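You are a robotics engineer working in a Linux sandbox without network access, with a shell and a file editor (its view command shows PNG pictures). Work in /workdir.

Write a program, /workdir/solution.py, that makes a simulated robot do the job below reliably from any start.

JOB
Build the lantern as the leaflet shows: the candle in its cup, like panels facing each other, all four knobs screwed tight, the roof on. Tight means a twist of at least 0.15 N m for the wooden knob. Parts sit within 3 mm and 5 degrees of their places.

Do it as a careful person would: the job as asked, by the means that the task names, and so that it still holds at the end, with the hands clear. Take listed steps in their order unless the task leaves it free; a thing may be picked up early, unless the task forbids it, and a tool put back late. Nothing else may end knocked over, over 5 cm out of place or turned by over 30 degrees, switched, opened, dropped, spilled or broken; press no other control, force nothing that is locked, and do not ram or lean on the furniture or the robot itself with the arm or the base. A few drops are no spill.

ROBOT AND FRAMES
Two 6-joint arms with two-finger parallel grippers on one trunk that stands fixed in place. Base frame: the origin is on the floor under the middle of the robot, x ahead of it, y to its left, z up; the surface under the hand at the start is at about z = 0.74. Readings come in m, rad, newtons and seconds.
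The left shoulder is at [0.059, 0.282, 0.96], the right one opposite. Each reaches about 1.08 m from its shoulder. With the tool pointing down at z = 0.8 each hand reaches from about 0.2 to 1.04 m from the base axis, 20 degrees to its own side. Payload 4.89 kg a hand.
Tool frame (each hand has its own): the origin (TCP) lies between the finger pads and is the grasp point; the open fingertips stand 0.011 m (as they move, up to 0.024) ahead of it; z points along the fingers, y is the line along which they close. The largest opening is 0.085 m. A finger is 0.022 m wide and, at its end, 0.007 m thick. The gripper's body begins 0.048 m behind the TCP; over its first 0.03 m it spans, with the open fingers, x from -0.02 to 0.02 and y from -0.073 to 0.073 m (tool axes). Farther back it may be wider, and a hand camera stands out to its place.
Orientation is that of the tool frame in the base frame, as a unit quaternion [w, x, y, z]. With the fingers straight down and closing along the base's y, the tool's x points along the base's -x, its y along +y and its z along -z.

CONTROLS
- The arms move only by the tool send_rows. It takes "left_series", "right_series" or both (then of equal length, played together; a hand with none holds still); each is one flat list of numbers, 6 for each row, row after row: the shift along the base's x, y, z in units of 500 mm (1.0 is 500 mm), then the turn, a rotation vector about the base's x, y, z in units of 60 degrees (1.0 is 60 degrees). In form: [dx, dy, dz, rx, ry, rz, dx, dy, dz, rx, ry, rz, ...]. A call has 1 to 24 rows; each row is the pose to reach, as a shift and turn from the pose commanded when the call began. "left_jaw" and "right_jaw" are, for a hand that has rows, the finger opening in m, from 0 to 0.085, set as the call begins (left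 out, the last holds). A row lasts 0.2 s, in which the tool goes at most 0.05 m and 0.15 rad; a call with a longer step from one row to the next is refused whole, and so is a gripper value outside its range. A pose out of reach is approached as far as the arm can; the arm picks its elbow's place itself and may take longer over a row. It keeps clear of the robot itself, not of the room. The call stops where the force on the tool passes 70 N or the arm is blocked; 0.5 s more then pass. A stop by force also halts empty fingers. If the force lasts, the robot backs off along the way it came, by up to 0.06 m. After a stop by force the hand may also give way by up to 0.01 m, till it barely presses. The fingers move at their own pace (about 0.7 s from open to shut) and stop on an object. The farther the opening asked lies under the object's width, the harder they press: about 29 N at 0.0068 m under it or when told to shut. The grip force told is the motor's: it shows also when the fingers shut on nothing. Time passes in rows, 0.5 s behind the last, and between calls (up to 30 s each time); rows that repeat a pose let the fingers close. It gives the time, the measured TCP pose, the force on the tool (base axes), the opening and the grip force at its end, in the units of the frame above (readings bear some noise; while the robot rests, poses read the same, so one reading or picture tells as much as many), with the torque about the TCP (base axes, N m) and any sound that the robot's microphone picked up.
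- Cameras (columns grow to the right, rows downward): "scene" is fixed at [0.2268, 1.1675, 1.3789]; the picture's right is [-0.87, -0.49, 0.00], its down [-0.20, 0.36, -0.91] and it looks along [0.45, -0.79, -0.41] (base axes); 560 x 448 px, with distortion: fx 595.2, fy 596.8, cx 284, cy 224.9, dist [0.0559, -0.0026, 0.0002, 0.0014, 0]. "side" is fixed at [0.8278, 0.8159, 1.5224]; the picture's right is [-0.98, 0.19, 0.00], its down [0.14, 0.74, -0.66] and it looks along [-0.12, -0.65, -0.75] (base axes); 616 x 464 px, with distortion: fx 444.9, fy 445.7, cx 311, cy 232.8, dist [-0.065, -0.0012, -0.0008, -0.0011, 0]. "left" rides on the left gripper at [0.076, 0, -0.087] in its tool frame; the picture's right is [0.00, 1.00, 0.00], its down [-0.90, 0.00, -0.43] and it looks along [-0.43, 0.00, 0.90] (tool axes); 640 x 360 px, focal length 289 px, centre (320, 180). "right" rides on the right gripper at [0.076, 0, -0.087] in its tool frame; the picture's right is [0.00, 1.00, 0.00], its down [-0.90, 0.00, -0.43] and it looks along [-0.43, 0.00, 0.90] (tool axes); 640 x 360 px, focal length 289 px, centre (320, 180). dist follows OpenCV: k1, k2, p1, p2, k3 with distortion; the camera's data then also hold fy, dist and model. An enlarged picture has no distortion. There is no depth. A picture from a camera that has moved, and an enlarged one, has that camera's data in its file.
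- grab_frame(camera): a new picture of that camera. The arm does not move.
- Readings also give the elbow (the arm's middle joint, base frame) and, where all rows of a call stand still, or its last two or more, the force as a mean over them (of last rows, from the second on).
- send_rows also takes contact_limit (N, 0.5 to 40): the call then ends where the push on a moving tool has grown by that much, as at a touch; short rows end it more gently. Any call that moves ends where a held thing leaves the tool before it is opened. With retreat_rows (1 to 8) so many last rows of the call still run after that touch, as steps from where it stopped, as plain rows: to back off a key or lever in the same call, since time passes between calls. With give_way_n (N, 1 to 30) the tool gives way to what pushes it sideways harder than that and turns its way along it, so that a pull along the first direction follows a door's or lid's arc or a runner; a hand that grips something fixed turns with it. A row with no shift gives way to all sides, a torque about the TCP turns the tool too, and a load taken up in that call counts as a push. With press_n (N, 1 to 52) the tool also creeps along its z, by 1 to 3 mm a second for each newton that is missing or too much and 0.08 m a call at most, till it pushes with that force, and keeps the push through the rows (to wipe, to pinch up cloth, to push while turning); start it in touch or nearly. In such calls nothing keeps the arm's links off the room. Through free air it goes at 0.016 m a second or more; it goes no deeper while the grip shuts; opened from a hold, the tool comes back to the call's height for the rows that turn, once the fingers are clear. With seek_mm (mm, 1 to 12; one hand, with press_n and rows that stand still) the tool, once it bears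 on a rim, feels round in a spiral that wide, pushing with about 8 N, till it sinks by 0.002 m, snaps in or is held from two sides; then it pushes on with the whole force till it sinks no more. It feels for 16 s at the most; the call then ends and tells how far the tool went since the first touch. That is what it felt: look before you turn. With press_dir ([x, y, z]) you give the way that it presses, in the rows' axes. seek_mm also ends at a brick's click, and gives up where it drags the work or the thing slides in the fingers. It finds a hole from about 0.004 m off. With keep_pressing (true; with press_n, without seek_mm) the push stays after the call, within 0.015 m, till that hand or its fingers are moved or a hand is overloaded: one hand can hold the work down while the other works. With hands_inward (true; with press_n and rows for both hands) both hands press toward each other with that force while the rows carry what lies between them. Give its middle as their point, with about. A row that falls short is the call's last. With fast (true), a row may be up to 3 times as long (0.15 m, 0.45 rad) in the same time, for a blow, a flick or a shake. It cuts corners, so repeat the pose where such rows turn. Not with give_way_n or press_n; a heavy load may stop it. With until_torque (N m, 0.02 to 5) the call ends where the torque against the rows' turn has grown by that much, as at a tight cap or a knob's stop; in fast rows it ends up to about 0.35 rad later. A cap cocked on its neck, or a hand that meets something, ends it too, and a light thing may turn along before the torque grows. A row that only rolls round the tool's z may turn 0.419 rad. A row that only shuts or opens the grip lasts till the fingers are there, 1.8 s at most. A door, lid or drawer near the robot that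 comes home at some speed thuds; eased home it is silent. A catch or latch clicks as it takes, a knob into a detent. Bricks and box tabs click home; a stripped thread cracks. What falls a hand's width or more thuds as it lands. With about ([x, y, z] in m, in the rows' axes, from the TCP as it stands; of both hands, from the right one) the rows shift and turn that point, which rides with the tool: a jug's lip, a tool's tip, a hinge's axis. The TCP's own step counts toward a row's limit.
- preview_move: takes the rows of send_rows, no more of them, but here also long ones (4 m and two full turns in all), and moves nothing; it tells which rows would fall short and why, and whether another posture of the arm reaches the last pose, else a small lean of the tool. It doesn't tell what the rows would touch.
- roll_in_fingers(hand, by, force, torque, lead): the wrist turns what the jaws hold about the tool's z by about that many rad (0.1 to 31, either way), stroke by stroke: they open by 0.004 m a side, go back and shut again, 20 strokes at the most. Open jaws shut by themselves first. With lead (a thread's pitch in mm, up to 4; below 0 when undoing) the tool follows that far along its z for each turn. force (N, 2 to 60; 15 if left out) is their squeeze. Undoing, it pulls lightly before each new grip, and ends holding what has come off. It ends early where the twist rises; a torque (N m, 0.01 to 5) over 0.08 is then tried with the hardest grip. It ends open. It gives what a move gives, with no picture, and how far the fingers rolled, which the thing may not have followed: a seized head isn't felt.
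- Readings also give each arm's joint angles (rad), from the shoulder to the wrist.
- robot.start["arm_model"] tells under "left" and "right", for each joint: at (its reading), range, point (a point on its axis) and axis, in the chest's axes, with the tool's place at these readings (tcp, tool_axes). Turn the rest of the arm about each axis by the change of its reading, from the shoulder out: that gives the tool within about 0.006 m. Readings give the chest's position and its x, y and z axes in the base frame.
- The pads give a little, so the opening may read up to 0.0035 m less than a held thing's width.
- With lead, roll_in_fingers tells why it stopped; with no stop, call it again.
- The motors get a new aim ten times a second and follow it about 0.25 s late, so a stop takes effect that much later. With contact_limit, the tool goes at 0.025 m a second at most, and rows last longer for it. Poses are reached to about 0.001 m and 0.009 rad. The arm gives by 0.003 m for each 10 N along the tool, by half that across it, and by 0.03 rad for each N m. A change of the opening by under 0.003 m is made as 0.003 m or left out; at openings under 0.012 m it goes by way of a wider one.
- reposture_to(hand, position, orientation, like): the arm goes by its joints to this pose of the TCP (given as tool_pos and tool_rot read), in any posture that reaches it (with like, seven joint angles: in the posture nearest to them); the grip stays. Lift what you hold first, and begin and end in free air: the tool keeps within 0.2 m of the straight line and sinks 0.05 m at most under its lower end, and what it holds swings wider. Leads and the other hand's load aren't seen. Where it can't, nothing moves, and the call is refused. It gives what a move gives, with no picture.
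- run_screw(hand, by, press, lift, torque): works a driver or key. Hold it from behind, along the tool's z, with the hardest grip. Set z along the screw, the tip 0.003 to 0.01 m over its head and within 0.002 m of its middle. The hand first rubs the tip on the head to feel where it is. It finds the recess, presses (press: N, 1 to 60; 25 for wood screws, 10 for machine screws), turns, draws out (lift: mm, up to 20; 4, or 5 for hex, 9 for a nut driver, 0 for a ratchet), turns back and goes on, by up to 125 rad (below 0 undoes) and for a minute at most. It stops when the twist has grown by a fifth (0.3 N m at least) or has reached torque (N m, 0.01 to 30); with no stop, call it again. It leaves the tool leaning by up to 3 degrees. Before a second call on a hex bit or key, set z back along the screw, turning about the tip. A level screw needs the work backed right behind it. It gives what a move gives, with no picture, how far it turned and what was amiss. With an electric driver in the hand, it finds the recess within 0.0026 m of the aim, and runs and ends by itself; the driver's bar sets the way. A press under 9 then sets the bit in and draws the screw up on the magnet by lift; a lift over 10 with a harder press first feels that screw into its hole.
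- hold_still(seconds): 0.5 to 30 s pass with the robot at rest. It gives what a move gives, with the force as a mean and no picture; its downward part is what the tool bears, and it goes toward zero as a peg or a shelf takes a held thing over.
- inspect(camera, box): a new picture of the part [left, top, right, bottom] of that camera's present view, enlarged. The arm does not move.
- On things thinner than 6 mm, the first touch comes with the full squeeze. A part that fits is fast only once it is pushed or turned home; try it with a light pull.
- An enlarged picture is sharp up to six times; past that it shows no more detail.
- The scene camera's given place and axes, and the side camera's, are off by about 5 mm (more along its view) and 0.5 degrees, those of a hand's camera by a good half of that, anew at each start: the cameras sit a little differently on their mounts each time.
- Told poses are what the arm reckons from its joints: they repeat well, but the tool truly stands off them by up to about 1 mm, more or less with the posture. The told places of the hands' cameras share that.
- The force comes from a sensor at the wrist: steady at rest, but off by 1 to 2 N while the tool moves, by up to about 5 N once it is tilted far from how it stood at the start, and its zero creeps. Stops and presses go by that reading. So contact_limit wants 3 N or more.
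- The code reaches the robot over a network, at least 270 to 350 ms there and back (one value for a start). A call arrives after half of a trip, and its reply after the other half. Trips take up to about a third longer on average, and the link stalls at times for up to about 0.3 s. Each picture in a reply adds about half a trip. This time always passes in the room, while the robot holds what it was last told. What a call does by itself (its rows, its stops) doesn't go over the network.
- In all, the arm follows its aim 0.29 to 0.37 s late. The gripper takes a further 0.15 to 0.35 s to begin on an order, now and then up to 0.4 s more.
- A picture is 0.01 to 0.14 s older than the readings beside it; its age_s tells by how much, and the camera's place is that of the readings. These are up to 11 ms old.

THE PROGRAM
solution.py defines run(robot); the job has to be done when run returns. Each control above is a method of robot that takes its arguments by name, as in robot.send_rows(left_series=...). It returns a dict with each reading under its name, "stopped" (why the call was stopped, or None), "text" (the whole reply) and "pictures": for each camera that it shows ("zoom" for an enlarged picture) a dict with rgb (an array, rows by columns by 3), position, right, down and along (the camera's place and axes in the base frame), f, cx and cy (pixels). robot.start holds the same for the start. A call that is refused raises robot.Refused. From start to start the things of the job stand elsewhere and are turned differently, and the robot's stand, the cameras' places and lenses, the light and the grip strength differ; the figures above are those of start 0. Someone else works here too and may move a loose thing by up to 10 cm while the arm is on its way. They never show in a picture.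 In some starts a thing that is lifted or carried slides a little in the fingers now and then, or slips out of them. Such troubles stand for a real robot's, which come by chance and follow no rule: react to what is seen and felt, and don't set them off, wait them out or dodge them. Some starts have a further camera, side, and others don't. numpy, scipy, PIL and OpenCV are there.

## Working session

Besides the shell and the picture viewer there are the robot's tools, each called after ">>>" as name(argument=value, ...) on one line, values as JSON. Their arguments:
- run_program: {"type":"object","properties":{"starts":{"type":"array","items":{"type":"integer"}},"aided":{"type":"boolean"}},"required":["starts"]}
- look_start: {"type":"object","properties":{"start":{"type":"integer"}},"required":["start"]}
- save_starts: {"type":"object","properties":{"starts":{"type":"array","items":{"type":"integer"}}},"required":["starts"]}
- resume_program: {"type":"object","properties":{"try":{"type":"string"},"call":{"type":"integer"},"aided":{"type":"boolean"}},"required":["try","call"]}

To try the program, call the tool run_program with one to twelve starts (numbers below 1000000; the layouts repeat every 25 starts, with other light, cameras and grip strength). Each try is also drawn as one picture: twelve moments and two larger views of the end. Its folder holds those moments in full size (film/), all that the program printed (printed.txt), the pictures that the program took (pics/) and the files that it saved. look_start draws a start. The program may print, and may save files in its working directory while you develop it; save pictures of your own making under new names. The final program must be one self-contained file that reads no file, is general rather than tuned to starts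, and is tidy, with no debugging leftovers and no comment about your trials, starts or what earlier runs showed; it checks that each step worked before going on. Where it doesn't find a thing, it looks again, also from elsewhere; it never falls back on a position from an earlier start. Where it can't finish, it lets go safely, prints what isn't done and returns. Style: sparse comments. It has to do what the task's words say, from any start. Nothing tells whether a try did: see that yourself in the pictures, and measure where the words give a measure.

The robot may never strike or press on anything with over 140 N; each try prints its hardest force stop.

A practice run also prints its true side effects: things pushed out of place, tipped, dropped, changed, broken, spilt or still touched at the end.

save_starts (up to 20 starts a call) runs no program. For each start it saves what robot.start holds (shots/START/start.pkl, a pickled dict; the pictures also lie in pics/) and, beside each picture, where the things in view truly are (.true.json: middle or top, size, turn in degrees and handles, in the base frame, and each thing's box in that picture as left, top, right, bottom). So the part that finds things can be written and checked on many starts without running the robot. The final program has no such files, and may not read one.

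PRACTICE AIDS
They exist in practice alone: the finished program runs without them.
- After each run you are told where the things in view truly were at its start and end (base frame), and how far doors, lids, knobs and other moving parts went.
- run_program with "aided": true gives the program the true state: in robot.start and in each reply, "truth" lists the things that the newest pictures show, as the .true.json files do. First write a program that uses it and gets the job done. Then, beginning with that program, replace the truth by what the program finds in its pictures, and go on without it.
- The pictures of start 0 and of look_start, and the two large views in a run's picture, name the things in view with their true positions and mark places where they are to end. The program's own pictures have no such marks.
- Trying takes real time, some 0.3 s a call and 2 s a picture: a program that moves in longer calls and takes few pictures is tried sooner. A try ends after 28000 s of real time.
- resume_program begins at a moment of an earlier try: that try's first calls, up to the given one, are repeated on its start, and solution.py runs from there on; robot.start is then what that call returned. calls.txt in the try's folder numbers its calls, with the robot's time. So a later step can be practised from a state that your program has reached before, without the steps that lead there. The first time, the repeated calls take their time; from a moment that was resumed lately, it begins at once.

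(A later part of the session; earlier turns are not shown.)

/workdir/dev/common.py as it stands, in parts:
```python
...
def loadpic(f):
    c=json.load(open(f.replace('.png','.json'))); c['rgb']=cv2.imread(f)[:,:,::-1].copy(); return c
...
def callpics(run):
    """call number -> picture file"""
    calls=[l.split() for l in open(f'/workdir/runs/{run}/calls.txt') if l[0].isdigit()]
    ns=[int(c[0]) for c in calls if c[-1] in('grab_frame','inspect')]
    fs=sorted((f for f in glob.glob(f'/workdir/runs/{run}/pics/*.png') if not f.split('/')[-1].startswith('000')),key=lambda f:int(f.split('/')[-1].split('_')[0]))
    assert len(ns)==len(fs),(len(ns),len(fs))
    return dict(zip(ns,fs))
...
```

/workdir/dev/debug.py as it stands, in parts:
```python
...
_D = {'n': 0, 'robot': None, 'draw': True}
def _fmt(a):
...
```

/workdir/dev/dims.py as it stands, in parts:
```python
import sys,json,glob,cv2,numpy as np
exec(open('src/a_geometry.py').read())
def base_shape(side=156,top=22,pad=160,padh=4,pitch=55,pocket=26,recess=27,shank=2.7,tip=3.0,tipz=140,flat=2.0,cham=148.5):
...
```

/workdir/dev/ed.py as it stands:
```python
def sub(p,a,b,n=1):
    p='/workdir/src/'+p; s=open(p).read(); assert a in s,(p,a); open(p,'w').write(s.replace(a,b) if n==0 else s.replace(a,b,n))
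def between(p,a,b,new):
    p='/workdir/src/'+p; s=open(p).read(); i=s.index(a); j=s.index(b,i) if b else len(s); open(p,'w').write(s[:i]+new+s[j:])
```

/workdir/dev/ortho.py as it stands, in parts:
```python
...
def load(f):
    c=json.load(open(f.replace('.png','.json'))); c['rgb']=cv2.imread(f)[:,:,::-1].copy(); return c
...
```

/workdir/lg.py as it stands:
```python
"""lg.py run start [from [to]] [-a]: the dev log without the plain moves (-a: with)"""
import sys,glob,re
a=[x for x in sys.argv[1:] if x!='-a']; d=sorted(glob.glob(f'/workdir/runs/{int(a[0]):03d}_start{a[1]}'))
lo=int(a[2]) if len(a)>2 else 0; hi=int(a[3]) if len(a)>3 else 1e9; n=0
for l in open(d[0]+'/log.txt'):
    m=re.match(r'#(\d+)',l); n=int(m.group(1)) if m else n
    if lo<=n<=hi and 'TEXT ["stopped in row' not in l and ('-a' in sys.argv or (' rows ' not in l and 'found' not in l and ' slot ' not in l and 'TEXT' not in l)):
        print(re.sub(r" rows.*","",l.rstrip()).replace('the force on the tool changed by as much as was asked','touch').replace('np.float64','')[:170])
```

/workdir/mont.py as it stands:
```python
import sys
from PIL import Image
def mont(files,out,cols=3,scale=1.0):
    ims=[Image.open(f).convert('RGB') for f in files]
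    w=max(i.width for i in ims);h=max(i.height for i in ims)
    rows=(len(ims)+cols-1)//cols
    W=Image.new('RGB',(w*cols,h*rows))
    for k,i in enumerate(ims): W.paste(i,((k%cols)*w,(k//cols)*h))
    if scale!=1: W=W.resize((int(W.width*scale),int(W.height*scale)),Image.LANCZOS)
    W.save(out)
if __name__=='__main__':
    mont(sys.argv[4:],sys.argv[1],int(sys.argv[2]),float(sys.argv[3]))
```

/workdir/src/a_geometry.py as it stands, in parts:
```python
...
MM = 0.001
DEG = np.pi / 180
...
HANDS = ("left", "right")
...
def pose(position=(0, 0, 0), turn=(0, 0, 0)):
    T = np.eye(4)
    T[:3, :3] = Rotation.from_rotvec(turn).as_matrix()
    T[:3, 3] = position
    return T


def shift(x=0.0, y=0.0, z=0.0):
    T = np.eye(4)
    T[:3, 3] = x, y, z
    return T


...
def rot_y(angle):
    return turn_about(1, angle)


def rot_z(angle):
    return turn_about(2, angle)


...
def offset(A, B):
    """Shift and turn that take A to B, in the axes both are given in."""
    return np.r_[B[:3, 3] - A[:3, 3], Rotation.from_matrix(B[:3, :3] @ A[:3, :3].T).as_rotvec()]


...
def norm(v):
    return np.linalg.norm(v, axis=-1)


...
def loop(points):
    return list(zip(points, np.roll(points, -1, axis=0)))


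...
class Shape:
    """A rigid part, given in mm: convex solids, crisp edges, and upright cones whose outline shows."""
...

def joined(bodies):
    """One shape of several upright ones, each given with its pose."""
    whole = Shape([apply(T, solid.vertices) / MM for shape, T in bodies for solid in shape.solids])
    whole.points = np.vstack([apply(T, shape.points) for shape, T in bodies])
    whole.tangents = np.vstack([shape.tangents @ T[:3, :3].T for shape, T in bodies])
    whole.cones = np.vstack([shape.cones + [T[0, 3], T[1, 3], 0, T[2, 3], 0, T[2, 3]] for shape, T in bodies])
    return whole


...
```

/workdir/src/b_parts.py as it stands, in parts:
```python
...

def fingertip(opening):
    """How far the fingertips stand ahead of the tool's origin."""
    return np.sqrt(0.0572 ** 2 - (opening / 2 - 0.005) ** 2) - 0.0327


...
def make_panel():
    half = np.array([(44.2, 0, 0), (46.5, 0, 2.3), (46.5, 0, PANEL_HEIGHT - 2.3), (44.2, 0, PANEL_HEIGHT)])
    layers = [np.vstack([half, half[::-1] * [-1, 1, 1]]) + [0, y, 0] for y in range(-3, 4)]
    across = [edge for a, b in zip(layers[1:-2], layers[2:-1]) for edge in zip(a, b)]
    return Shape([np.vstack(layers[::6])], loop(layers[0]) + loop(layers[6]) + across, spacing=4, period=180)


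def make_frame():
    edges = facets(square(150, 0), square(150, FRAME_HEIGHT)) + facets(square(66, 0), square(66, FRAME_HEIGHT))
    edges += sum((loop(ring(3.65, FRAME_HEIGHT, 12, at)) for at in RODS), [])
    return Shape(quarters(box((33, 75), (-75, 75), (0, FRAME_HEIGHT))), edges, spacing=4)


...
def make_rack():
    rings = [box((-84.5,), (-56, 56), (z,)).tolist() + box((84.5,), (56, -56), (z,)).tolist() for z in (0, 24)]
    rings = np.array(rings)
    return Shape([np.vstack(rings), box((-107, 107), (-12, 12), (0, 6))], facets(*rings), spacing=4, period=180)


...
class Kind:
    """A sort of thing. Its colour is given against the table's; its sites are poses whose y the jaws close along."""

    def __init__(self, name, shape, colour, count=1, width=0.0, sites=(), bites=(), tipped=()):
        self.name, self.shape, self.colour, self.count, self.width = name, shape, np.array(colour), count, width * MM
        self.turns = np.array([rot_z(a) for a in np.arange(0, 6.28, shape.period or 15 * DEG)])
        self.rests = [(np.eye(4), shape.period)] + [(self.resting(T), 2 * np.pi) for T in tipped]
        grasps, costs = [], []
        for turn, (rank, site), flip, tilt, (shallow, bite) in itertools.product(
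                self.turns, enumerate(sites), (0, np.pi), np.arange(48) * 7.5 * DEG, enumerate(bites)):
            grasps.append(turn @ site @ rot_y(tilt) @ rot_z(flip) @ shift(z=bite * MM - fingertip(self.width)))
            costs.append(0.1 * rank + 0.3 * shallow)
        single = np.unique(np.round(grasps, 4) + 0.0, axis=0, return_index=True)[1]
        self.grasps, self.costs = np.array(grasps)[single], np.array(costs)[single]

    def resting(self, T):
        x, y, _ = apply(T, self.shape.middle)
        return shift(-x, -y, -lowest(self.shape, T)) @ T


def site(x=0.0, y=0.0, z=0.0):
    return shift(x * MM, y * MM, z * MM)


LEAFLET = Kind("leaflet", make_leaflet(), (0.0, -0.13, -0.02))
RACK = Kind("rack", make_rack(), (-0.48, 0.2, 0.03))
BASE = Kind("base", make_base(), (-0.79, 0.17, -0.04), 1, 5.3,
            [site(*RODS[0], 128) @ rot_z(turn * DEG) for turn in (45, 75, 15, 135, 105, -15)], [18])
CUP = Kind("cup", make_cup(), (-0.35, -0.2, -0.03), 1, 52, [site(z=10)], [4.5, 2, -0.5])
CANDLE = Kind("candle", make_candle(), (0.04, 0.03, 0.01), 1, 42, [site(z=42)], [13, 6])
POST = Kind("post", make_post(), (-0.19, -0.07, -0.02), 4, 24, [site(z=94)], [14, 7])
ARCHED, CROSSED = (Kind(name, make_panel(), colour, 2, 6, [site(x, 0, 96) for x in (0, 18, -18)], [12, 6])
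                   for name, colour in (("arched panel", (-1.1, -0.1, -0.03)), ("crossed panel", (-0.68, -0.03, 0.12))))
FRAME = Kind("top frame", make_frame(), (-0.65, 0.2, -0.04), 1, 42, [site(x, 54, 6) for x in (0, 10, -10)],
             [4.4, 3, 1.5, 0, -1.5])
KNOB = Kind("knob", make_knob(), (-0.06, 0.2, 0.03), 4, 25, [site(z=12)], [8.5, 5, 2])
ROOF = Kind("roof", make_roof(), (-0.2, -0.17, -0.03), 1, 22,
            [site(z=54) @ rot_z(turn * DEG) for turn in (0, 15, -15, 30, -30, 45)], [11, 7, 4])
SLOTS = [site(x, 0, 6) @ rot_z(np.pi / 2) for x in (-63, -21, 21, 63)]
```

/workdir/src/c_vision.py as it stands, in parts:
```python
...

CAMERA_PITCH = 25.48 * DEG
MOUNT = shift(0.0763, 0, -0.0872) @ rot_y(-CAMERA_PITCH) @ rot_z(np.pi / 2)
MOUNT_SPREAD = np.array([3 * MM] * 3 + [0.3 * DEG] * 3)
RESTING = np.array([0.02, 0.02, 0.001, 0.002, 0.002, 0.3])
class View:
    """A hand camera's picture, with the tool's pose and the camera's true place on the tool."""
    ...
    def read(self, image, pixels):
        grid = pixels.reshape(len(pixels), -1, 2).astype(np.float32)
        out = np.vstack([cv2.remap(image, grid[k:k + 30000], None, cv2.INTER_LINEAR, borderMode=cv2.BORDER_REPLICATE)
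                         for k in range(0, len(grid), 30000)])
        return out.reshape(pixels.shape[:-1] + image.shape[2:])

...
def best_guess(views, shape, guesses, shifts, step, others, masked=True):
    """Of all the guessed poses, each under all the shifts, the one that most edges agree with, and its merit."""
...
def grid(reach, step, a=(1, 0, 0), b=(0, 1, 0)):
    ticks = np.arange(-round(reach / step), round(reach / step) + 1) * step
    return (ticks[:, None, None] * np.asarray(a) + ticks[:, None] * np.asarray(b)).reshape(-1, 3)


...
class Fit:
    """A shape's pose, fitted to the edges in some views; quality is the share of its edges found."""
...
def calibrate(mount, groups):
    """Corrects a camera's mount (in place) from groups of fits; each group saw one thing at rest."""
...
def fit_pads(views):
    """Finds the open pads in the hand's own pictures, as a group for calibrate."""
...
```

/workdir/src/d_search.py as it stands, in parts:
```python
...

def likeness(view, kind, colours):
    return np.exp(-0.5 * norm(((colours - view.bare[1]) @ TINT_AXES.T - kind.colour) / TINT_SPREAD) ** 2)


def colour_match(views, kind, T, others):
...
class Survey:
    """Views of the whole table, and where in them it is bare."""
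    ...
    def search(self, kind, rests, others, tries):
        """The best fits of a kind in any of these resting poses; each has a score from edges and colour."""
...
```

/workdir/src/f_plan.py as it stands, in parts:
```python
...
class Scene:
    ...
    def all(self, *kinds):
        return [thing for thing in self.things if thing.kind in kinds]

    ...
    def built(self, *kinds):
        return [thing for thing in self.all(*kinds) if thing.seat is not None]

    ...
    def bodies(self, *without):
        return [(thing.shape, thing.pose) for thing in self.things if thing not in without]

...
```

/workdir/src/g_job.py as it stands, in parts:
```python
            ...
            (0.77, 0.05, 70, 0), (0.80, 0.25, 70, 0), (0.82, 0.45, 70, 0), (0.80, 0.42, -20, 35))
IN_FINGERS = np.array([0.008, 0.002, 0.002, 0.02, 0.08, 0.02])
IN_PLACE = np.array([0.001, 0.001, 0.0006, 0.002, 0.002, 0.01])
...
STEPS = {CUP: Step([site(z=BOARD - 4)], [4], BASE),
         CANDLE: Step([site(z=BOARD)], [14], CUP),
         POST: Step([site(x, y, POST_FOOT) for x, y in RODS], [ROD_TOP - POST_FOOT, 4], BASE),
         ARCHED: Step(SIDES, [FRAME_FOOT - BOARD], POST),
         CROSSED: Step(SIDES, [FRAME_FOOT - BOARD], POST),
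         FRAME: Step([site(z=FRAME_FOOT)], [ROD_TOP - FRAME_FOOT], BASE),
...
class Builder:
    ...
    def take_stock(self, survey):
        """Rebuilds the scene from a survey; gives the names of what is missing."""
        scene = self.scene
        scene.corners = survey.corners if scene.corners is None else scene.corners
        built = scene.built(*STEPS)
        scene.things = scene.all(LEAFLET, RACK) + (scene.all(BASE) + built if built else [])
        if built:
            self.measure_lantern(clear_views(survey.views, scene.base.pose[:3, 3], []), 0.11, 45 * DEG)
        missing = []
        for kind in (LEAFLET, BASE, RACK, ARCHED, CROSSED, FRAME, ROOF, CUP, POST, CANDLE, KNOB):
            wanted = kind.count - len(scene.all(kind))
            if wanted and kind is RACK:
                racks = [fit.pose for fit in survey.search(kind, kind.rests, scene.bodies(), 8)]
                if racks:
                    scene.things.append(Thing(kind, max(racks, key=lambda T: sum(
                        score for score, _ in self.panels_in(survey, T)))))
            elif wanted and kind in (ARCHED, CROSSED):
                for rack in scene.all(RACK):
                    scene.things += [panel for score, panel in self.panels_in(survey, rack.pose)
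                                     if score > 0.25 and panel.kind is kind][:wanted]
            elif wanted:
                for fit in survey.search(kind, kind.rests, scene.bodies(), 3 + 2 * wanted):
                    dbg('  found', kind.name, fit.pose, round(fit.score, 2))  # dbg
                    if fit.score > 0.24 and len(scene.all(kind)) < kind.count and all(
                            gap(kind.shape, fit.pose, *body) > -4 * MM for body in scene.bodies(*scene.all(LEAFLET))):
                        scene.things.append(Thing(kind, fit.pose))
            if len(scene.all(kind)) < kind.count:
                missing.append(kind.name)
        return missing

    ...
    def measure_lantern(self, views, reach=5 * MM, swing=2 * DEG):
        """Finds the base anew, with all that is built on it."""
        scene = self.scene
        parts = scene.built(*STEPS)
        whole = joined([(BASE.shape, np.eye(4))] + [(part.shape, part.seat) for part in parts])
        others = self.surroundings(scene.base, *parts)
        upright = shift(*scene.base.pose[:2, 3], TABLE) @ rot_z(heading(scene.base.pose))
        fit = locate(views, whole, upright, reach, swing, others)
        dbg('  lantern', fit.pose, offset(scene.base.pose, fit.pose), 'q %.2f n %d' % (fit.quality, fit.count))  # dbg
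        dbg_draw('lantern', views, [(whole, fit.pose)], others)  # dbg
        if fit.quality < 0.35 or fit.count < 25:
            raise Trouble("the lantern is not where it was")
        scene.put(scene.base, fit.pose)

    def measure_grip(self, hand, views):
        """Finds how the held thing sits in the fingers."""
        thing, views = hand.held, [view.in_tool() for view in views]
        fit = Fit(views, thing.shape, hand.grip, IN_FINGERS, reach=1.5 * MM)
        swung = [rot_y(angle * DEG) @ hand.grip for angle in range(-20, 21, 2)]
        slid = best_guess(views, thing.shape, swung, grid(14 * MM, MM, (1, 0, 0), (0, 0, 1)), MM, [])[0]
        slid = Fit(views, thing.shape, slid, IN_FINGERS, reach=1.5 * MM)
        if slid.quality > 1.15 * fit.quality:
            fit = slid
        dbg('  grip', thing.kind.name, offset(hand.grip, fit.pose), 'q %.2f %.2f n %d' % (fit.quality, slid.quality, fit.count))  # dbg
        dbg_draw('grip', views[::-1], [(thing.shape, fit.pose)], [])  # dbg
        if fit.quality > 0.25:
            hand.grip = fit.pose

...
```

```bash
cd /workdir && python3 lg.py 014 5 280 320 | grep -v TEXT | grep "grip\|lantern\|near\|over\|probe\|lowered\|check\|plan" | cut -c1-150; python3 lg.py 014 5 345 400 | grep -v "TEXT\|found\|slot" | cut -c1-150; cd runs/014_start5;  python3 ../../mont.py /workdir/m1.png 2 1 d0290_grip.jpg d0290_near.jpg d0354_lantern.jpg d0354_grip.jpg
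```

```text
#280   lantern (714.0 -25.0 741.1|-15.5 t0.1) <0.08 -0.03 0.64|0.01 -0.02 0.08> q 0.59 n 1360
#280   check crossed panel <-0.02 -0.85 -0.26|0.04 -0.00 -0.37> q 0.88 0.72 n 50
#280 plan top frame right (915.7 -392.0 765.3|-173.1 t0.1) -> (699.3 -77.1 896.9|164.5 t0.1) 0.02
#290   grip top frame <0.97 0.12 0.28|0.19 -0.01 0.21> q 0.65 0.65 n 180
#290   lantern (716.3 -24.0 740.1|-15.4 t0.0) <2.30 0.97 -1.03|-0.05 0.07 0.08> q 0.60 n 295
#290   near <-0.13 0.54 0.02|-0.02 -0.01 0.22> q 0.73 n 15
#292   over <-0.22 -0.25 20.39|-0.26 0.00 -0.05>
#293   probe [0. 0. 0.] below rim -1.7
#294   over <0.68 -0.75 20.09|-0.26 0.00 -0.05>
#295   probe [-1.  0.  0.] below rim -1.8
#296   over <-0.42 -1.25 19.99|-0.26 0.00 -0.05>
#297   probe [ 0. -1.  0.] below rim -1.6
#298   over <-0.52 1.22 19.89|-0.26 0.00 -0.16>
#299   probe [0. 1. 0.] below rim -1.7
#300   over <-0.12 0.12 19.79|-0.26 0.00 -0.16>
#301   probe [1. 0. 0.] below rim -1.6
#302   over <0.68 -0.98 20.09|-0.26 0.00 -0.16>
#303   probe [-1. -1.  0.] below rim -1.6
#304   over <1.18 0.02 20.59|-0.26 0.00 -0.16>
#305   probe [-1.  1.  0.] below rim -1.7
#306   over <-1.12 0.02 20.09|-0.26 0.00 -0.16>
#307   probe [ 1. -1.  0.] below rim -1.7
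#308   over <-0.72 0.72 20.29|-0.26 0.00 -0.16>
#309   probe [1. 1. 0.] below rim -1.7
#310   over <1.68 -1.38 20.59|-0.26 0.00 -0.16>
#311   probe [-2.  0.  0.] below rim -1.6
#312   over <-0.02 -0.38 19.99|-0.26 0.00 -0.16>
#313   probe [ 0. -2.  0.] below rim -1.8
#314   over <-0.52 1.32 19.99|-0.26 0.00 -0.16>
#315   probe [0. 2. 0.] below rim -1.6
#316   over <-3.71 -0.56 18.10|-0.15 -0.01 -0.28>
#317   probe [2. 0. 0.] below rim 4.3
#319   lowered <-1.91 -0.26 1.09|-0.26 0.00 -0.50>
#345   lantern (714.6 -25.2 741.6|-15.7 t0.2) <-0.07 0.57 -0.11|-0.07 -0.05 0.08> q 0.49 n 960
#345   check knob <-0.77 -0.20 0.64|0.17 -0.24 22.96> q 0.66 0.66 n 159
#345 ===== knob cpu 60
#345 plan knob right (801.9 -465.6 770.0|158.4 t0.0) -> (781.0 12.8 913.1|-150.7 t0.2) 0.01
#347   measure knob (801.3 -465.1 742.1|22.5 t0.0) <-0.59 0.49 -0.37|0.00 -0.01 -0.93> q 0.67 c 0.92 n 149
#349   width 0.0248
#354   grip knob <1.27 -0.03 -0.12|0.05 0.25 -0.03> q 0.69 0.68 n 111
#354   lantern (714.8 -24.2 741.0|-15.7 t0.2) <0.17 0.98 -0.59|-0.01 0.03 -0.01> q 0.34 n 642
#354 SETBACK the lantern is not where it was
#356   grip knob <-0.12 0.08 0.13|-0.17 0.05 0.02> q 0.66 0.63 n 113
#359   lowered <-0.01 0.17 0.09|0.51 0.04 0.41>
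#399   lantern (714.2 -24.6 740.9|-14.9 t0.2) <-0.34 0.54 -0.71|-0.04 0.09 0.76> q 0.49 n 3789
#399 ===== knob cpu 74
#399 plan knob right (802.5 -466.1 769.4|158.0 t0.0) -> (780.5 14.4 912.2|-149.9 t0.2) 0.01
```

View /workdir/m1.png

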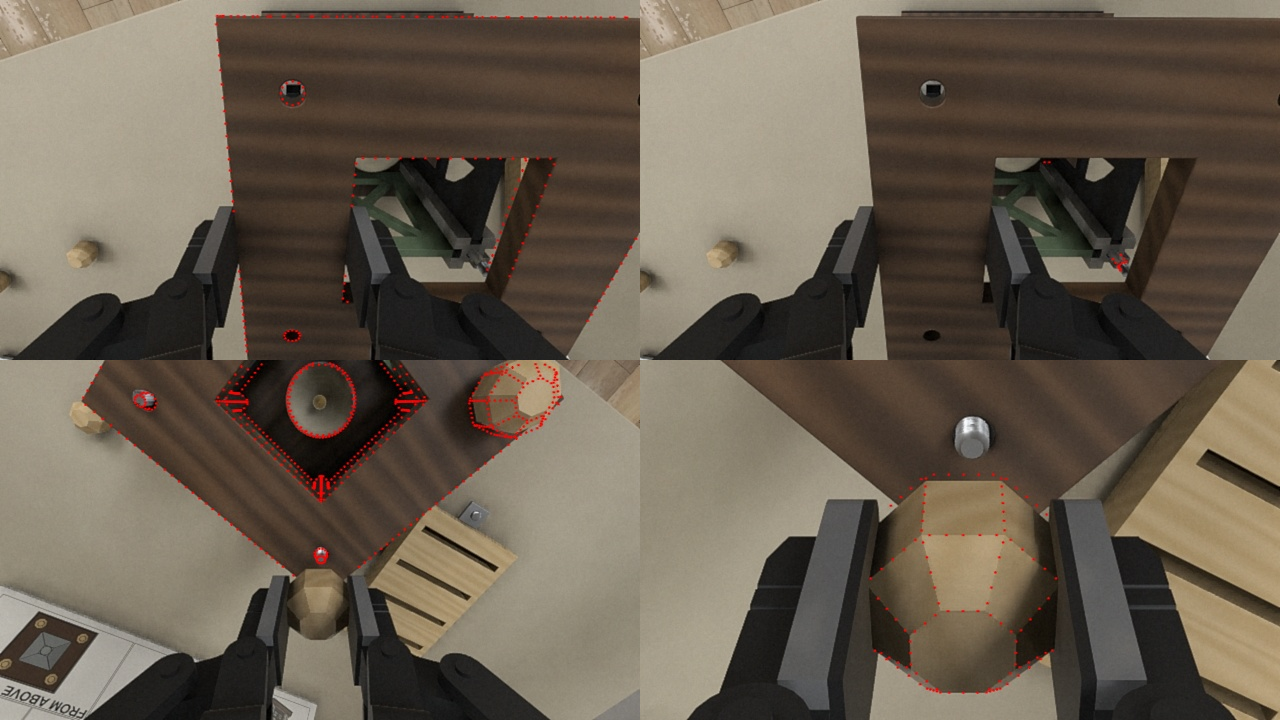

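```bash
cd /workdir && python3 - <<'E'
exec(open('dev/ed.py').read())
# camera constants to the gripper's section
sub('c_vision.py','''CAMERA_PITCH = 25.48 * DEG
MOUNT = shift(0.0763, 0, -0.0872) @ rot_y(-CAMERA_PITCH) @ rot_z(np.pi / 2)
''','')
sub('b_parts.py','''def fingertip(''','''MOUNT = shift(0.0763, 0, -0.0872) @ rot_y(-25.48 * DEG) @ rot_z(np.pi / 2)


def fingertip(''')
between('b_parts.py','    layers = [np.vstack([half','def make_frame','''    layers = [np.vstack([half, half[::-1] * [-1, 1, 1]]) + [0, y, 0] for y in np.linspace(-3, 3, 9)]
    across = [edge for a, b in zip(layers[1:-2], layers[2:-1]) for edge in zip(a, b)]
    return Shape([np.vstack(layers[::8])], loop(layers[0]) + loop(layers[8]) + across, spacing=7, period=180)


''')
sub('b_parts.py','''    """A sort of thing. Its colour is given against the table's; its sites are poses whose y the jaws close along."""

    def __init__(self, name, shape, colour, count=1, width=0.0, sites=(), bites=(), tipped=()):
        self.name, self.shape, self.colour, self.count, self.width = name, shape, np.array(colour), count, width * MM''','''    """A sort of thing. Its colour is given against the table's; its sites are poses whose y the jaws close along.

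    The hand's camera has to stay sight (mm) away from its axis to tell how it is held."""

    def __init__(self, name, shape, colour, count=1, width=0.0, sites=(), bites=(), sight=0.0, tipped=()):
        self.name, self.shape, self.colour, self.count, self.width = name, shape, colour, count, width * MM''')
sub('b_parts.py','''            grasps.append(turn @ site @ rot_y(tilt) @ rot_z(flip) @ shift(z=bite * MM - fingertip(self.width)))
            costs.append(0.1 * rank + 0.3 * shallow)''','''            grasp = turn @ site @ rot_y(tilt) @ rot_z(flip) @ shift(z=bite * MM - fingertip(self.width))
            if norm((grasp @ MOUNT)[:2, 3]) >= sight * MM:
                grasps.append(grasp)
                costs.append(0.1 * rank + 0.3 * shallow)''')
sub('b_parts.py','for x in (0, 18, -18)], [12, 6])','for x in (0, 18, -18)], [12, 6], 70)')
sub('b_parts.py','''SLOTS = [site(x, 0, 6) @ rot_z(np.pi / 2) for x in (-63, -21, 21, 63)]''','''SLOTS = [site(x, 0, 6) @ rot_z(np.pi / 2) for x in (-63, -21, 21, 63)]
FULL_RACK = Kind("rack", joined([(RACK.shape, np.eye(4))] + [(ARCHED.shape, slot) for slot in SLOTS], 180), None)''')
sub('b_parts.py','RACK = Kind("rack", make_rack(), (-0.48, 0.2, 0.03))','RACK = Kind("rack", make_rack(), None)')
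sub('a_geometry.py','def joined(bodies):','def joined(bodies, period=90):')
sub('a_geometry.py','for shape, T in bodies for solid in shape.solids])','for shape, T in bodies for solid in shape.solids], period=period)')
sub('d_search.py','''def likeness(view, kind, colours):
''','''def likeness(view, kind, colours):
    if kind.colour is None:
        return 1.0
''')
sub('g_job.py','survey.search(kind, kind.rests, scene.bodies(), 8)]','survey.search(FULL_RACK, FULL_RACK.rests, scene.bodies(), 6)]')
sub('g_job.py','''        parts = scene.built(*STEPS)
        whole =''','''        parts = scene.built(FRAME, KNOB, ROOF) or scene.built(*STEPS)
        whole =''')
sub('g_job.py','IN_FINGERS = np.array([0.008, 0.002, 0.002, 0.02, 0.08, 0.02])','''SLID = np.array([0.004, 0.002, 0.008, 0.01, 0.01, 0.02])
SWUNG = np.array([0.008, 0.002, 0.008, 0.02, 0.08, 0.02])''')
between('g_job.py','        fit = Fit(views, thing.shape, hand.grip, IN_FINGERS',"        dbg('  grip'",'''        slid = [Fit(views, thing.shape, shift(x * MM, 0, z * MM) @ hand.grip, SLID, reach=1.2 * MM, prior=hand.grip)
                for x in (-2.3, 0, 2.3) for z in range(-8, 9, 2)]
        fit = max(slid, key=lambda fit: fit.quality - 0.04 * (norm(offset(hand.grip, fit.pose)[:3]) > 2.5 * MM))
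        swings = [rot_y(angle * DEG) @ hand.grip for angle in range(-20, 21, 2)]
        swung = best_guess(views, thing.shape, swings, grid(14 * MM, MM, (1, 0, 0), (0, 0, 1)), MM, [])[0]
        swung = Fit(views, thing.shape, swung, SWUNG)
        if swung.quality > 1.15 * fit.quality:
            fit = swung
''')
sub('g_job.py',"(fit.quality, slid.quality, fit.count)","(fit.quality, swung.quality, fit.count)")
E
cat > dev/stock.py <<'E'
"""stock.py RUN.. : offline take_stock on the first survey"""
exec(open('/workdir/dev/common.py').read()); exec(open('/workdir/dev/debug.py').read()); _D['draw']=False
import re
def first_survey(run):
    P=callpics(run); M={h:MOUNT.copy() for h in HANDS}; ns=sorted(P); V=[]
    log=open(f'/workdir/runs/{run}/log.txt').read(); last=int(re.search(r'#(\d+)   found',log).group(1))
    for h in HANDS:
        z=[n for n in ns if n<=last and 'zoom' in P[n] and h in P[max(k for k in ns if k<n and 'zoom' not in P[k])]][:2]
        calibrate(M[h],[fit_pads([View(loadpic(P[n]),M[h],0.085) for n in z])])
    return [View(loadpic(P[n]),M[P[n].split('_')[-1][:-4]],0.085) for n in ns if n<=last and 'zoom' not in P[n]]
class Robot: start=pickle.load(open('/workdir/shots/0/start.pkl','rb'))
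if __name__=='__main__':
  for run in sys.argv[1:]:
    L=[]
    def dbg(*a): L.append(a)
    b=Builder(Robot()); sv=Survey(first_survey(run)); t0=time.time(); miss=b.take_stock(sv); out=''
    for k in (LEAFLET,BASE,FRAME,ROOF,CUP,POST,CANDLE,KNOB):
        f=[a for a in L if a[0]=='  found' and a[1]==k.name]
        ok=[a[3] for a in f if any(a[2] is t.pose for t in b.scene.things)]
        no=[a[3] for a in f if all(norm(a[2][:2,3]-t.pose[:2,3])>0.015 for t in b.scene.all(k))]
        out+=' %s %.2f/%.2f'%(k.name[:4],min(ok+[9]),max(no+[0]))
    print(run[3:],miss,out,'slots',['%.2f'%(a[3]*a[4]**.5) for a in L if a[0]=='  slot'][-4:],_fmt(b.scene.all(RACK)[0].pose),'%.0fs'%(time.time()-t0),flush=True)
E
grep -n CAMERA_PITCH src/* dev/*.py | head; (python3 dev/stock.py 014_start{1,2,3,5} 011_start7 > /tmp/a.txt 2>&1 &  python3 dev/stock.py 014_start{8,12} 011_start{1,12,24} > /tmp/b.txt 2>&1; wait; cat /tmp/a.txt /tmp/b.txt)
```

```text
_start1 []  leaf 0.55/0.14 base 0.51/0.17 top  0.64/0.09 roof 0.61/0.12 cup 0.55/0.07 post 0.51/0.33 cand 0.63/0.20 knob 0.45/0.13 slots ['0.40', '0.38', '0.35', '0.39'] (874.1 115.2 741.1|0.1 t0.1) 60s
_start2 []  leaf 0.61/0.15 base 0.53/0.17 top  0.61/0.00 roof 0.39/0.14 cup 0.57/0.08 post 0.54/0.26 cand 0.61/0.20 knob 0.40/0.05 slots ['0.35', '0.49', '0.39', '0.44'] (824.0 264.9 739.5|-0.2 t0.1) 45s
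_start3 []  leaf 0.54/0.10 base 0.58/0.16 top  0.59/0.00 roof 0.57/0.07 cup 0.54/0.15 post 0.60/0.35 cand 0.60/0.20 knob 0.51/0.05 slots ['0.43', '0.46', '0.48', '0.44'] (823.8 215.7 739.5|-0.0 t0.1) 46s
_start5 []  leaf 0.53/0.12 base 0.50/0.15 top  0.65/0.00 roof 0.50/0.06 cup 0.55/0.03 post 0.51/0.23 cand 0.58/0.21 knob 0.52/0.04 slots ['0.37', '0.39', '0.38', '0.43'] (824.9 164.2 740.5|0.2 t0.0) 41s
_start7 []  leaf 0.69/0.06 base 0.51/0.20 top  0.78/0.00 roof 0.59/0.09 cup 0.49/0.00 post 0.53/0.24 cand 0.68/0.18 knob 0.56/0.12 slots ['0.36', '0.36', '0.45', '0.39'] (824.8 115.6 739.9|0.1 t0.1) 43s
_start8 []  leaf 0.44/0.41 base 0.54/0.20 top  0.79/0.00 roof 0.56/0.14 cup 0.58/0.00 post 0.59/0.28 cand 0.56/0.20 knob 0.58/0.15 slots ['0.49', '0.37', '0.37', '0.43'] (824.3 114.7 740.6|0.1 t0.1) 47s
_start12 []  leaf 0.58/0.05 base 0.56/0.16 top  0.69/0.00 roof 0.48/0.09 cup 0.49/0.04 post 0.53/0.29 cand 0.64/0.20 knob 0.45/0.04 slots ['0.43', '0.41', '0.42', '0.45'] (874.5 165.3 740.5|-0.0 t0.1) 42s
_start1 ['leaflet']  leaf 9.00/0.23 base 0.54/0.20 top  0.65/0.00 roof 0.59/0.21 cup 0.62/0.11 post 0.58/0.30 cand 0.68/0.20 knob 0.52/0.07 slots ['0.49', '0.43', '0.39', '0.43'] (875.4 114.9 740.6|0.1 t0.1) 48s
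_start12 ['leaflet']  leaf 9.00/0.01 base 0.54/0.23 top  0.75/0.00 roof 0.54/0.27 cup 0.45/0.11 post 0.52/0.17 cand 0.61/0.19 knob 0.43/0.05 slots ['0.44', '0.43', '0.37', '0.44'] (874.9 165.5 740.6|0.0 t0.1) 52s
_start24 []  leaf 0.51/0.08 base 0.50/0.20 top  0.77/0.00 roof 0.55/0.18 cup 0.73/0.00 post 0.50/0.26 cand 0.63/0.18 knob 0.58/0.09 slots ['0.44', '0.40', '0.46', '0.41'] (825.6 115.0 741.3|0.0 t0.1) 39s
```

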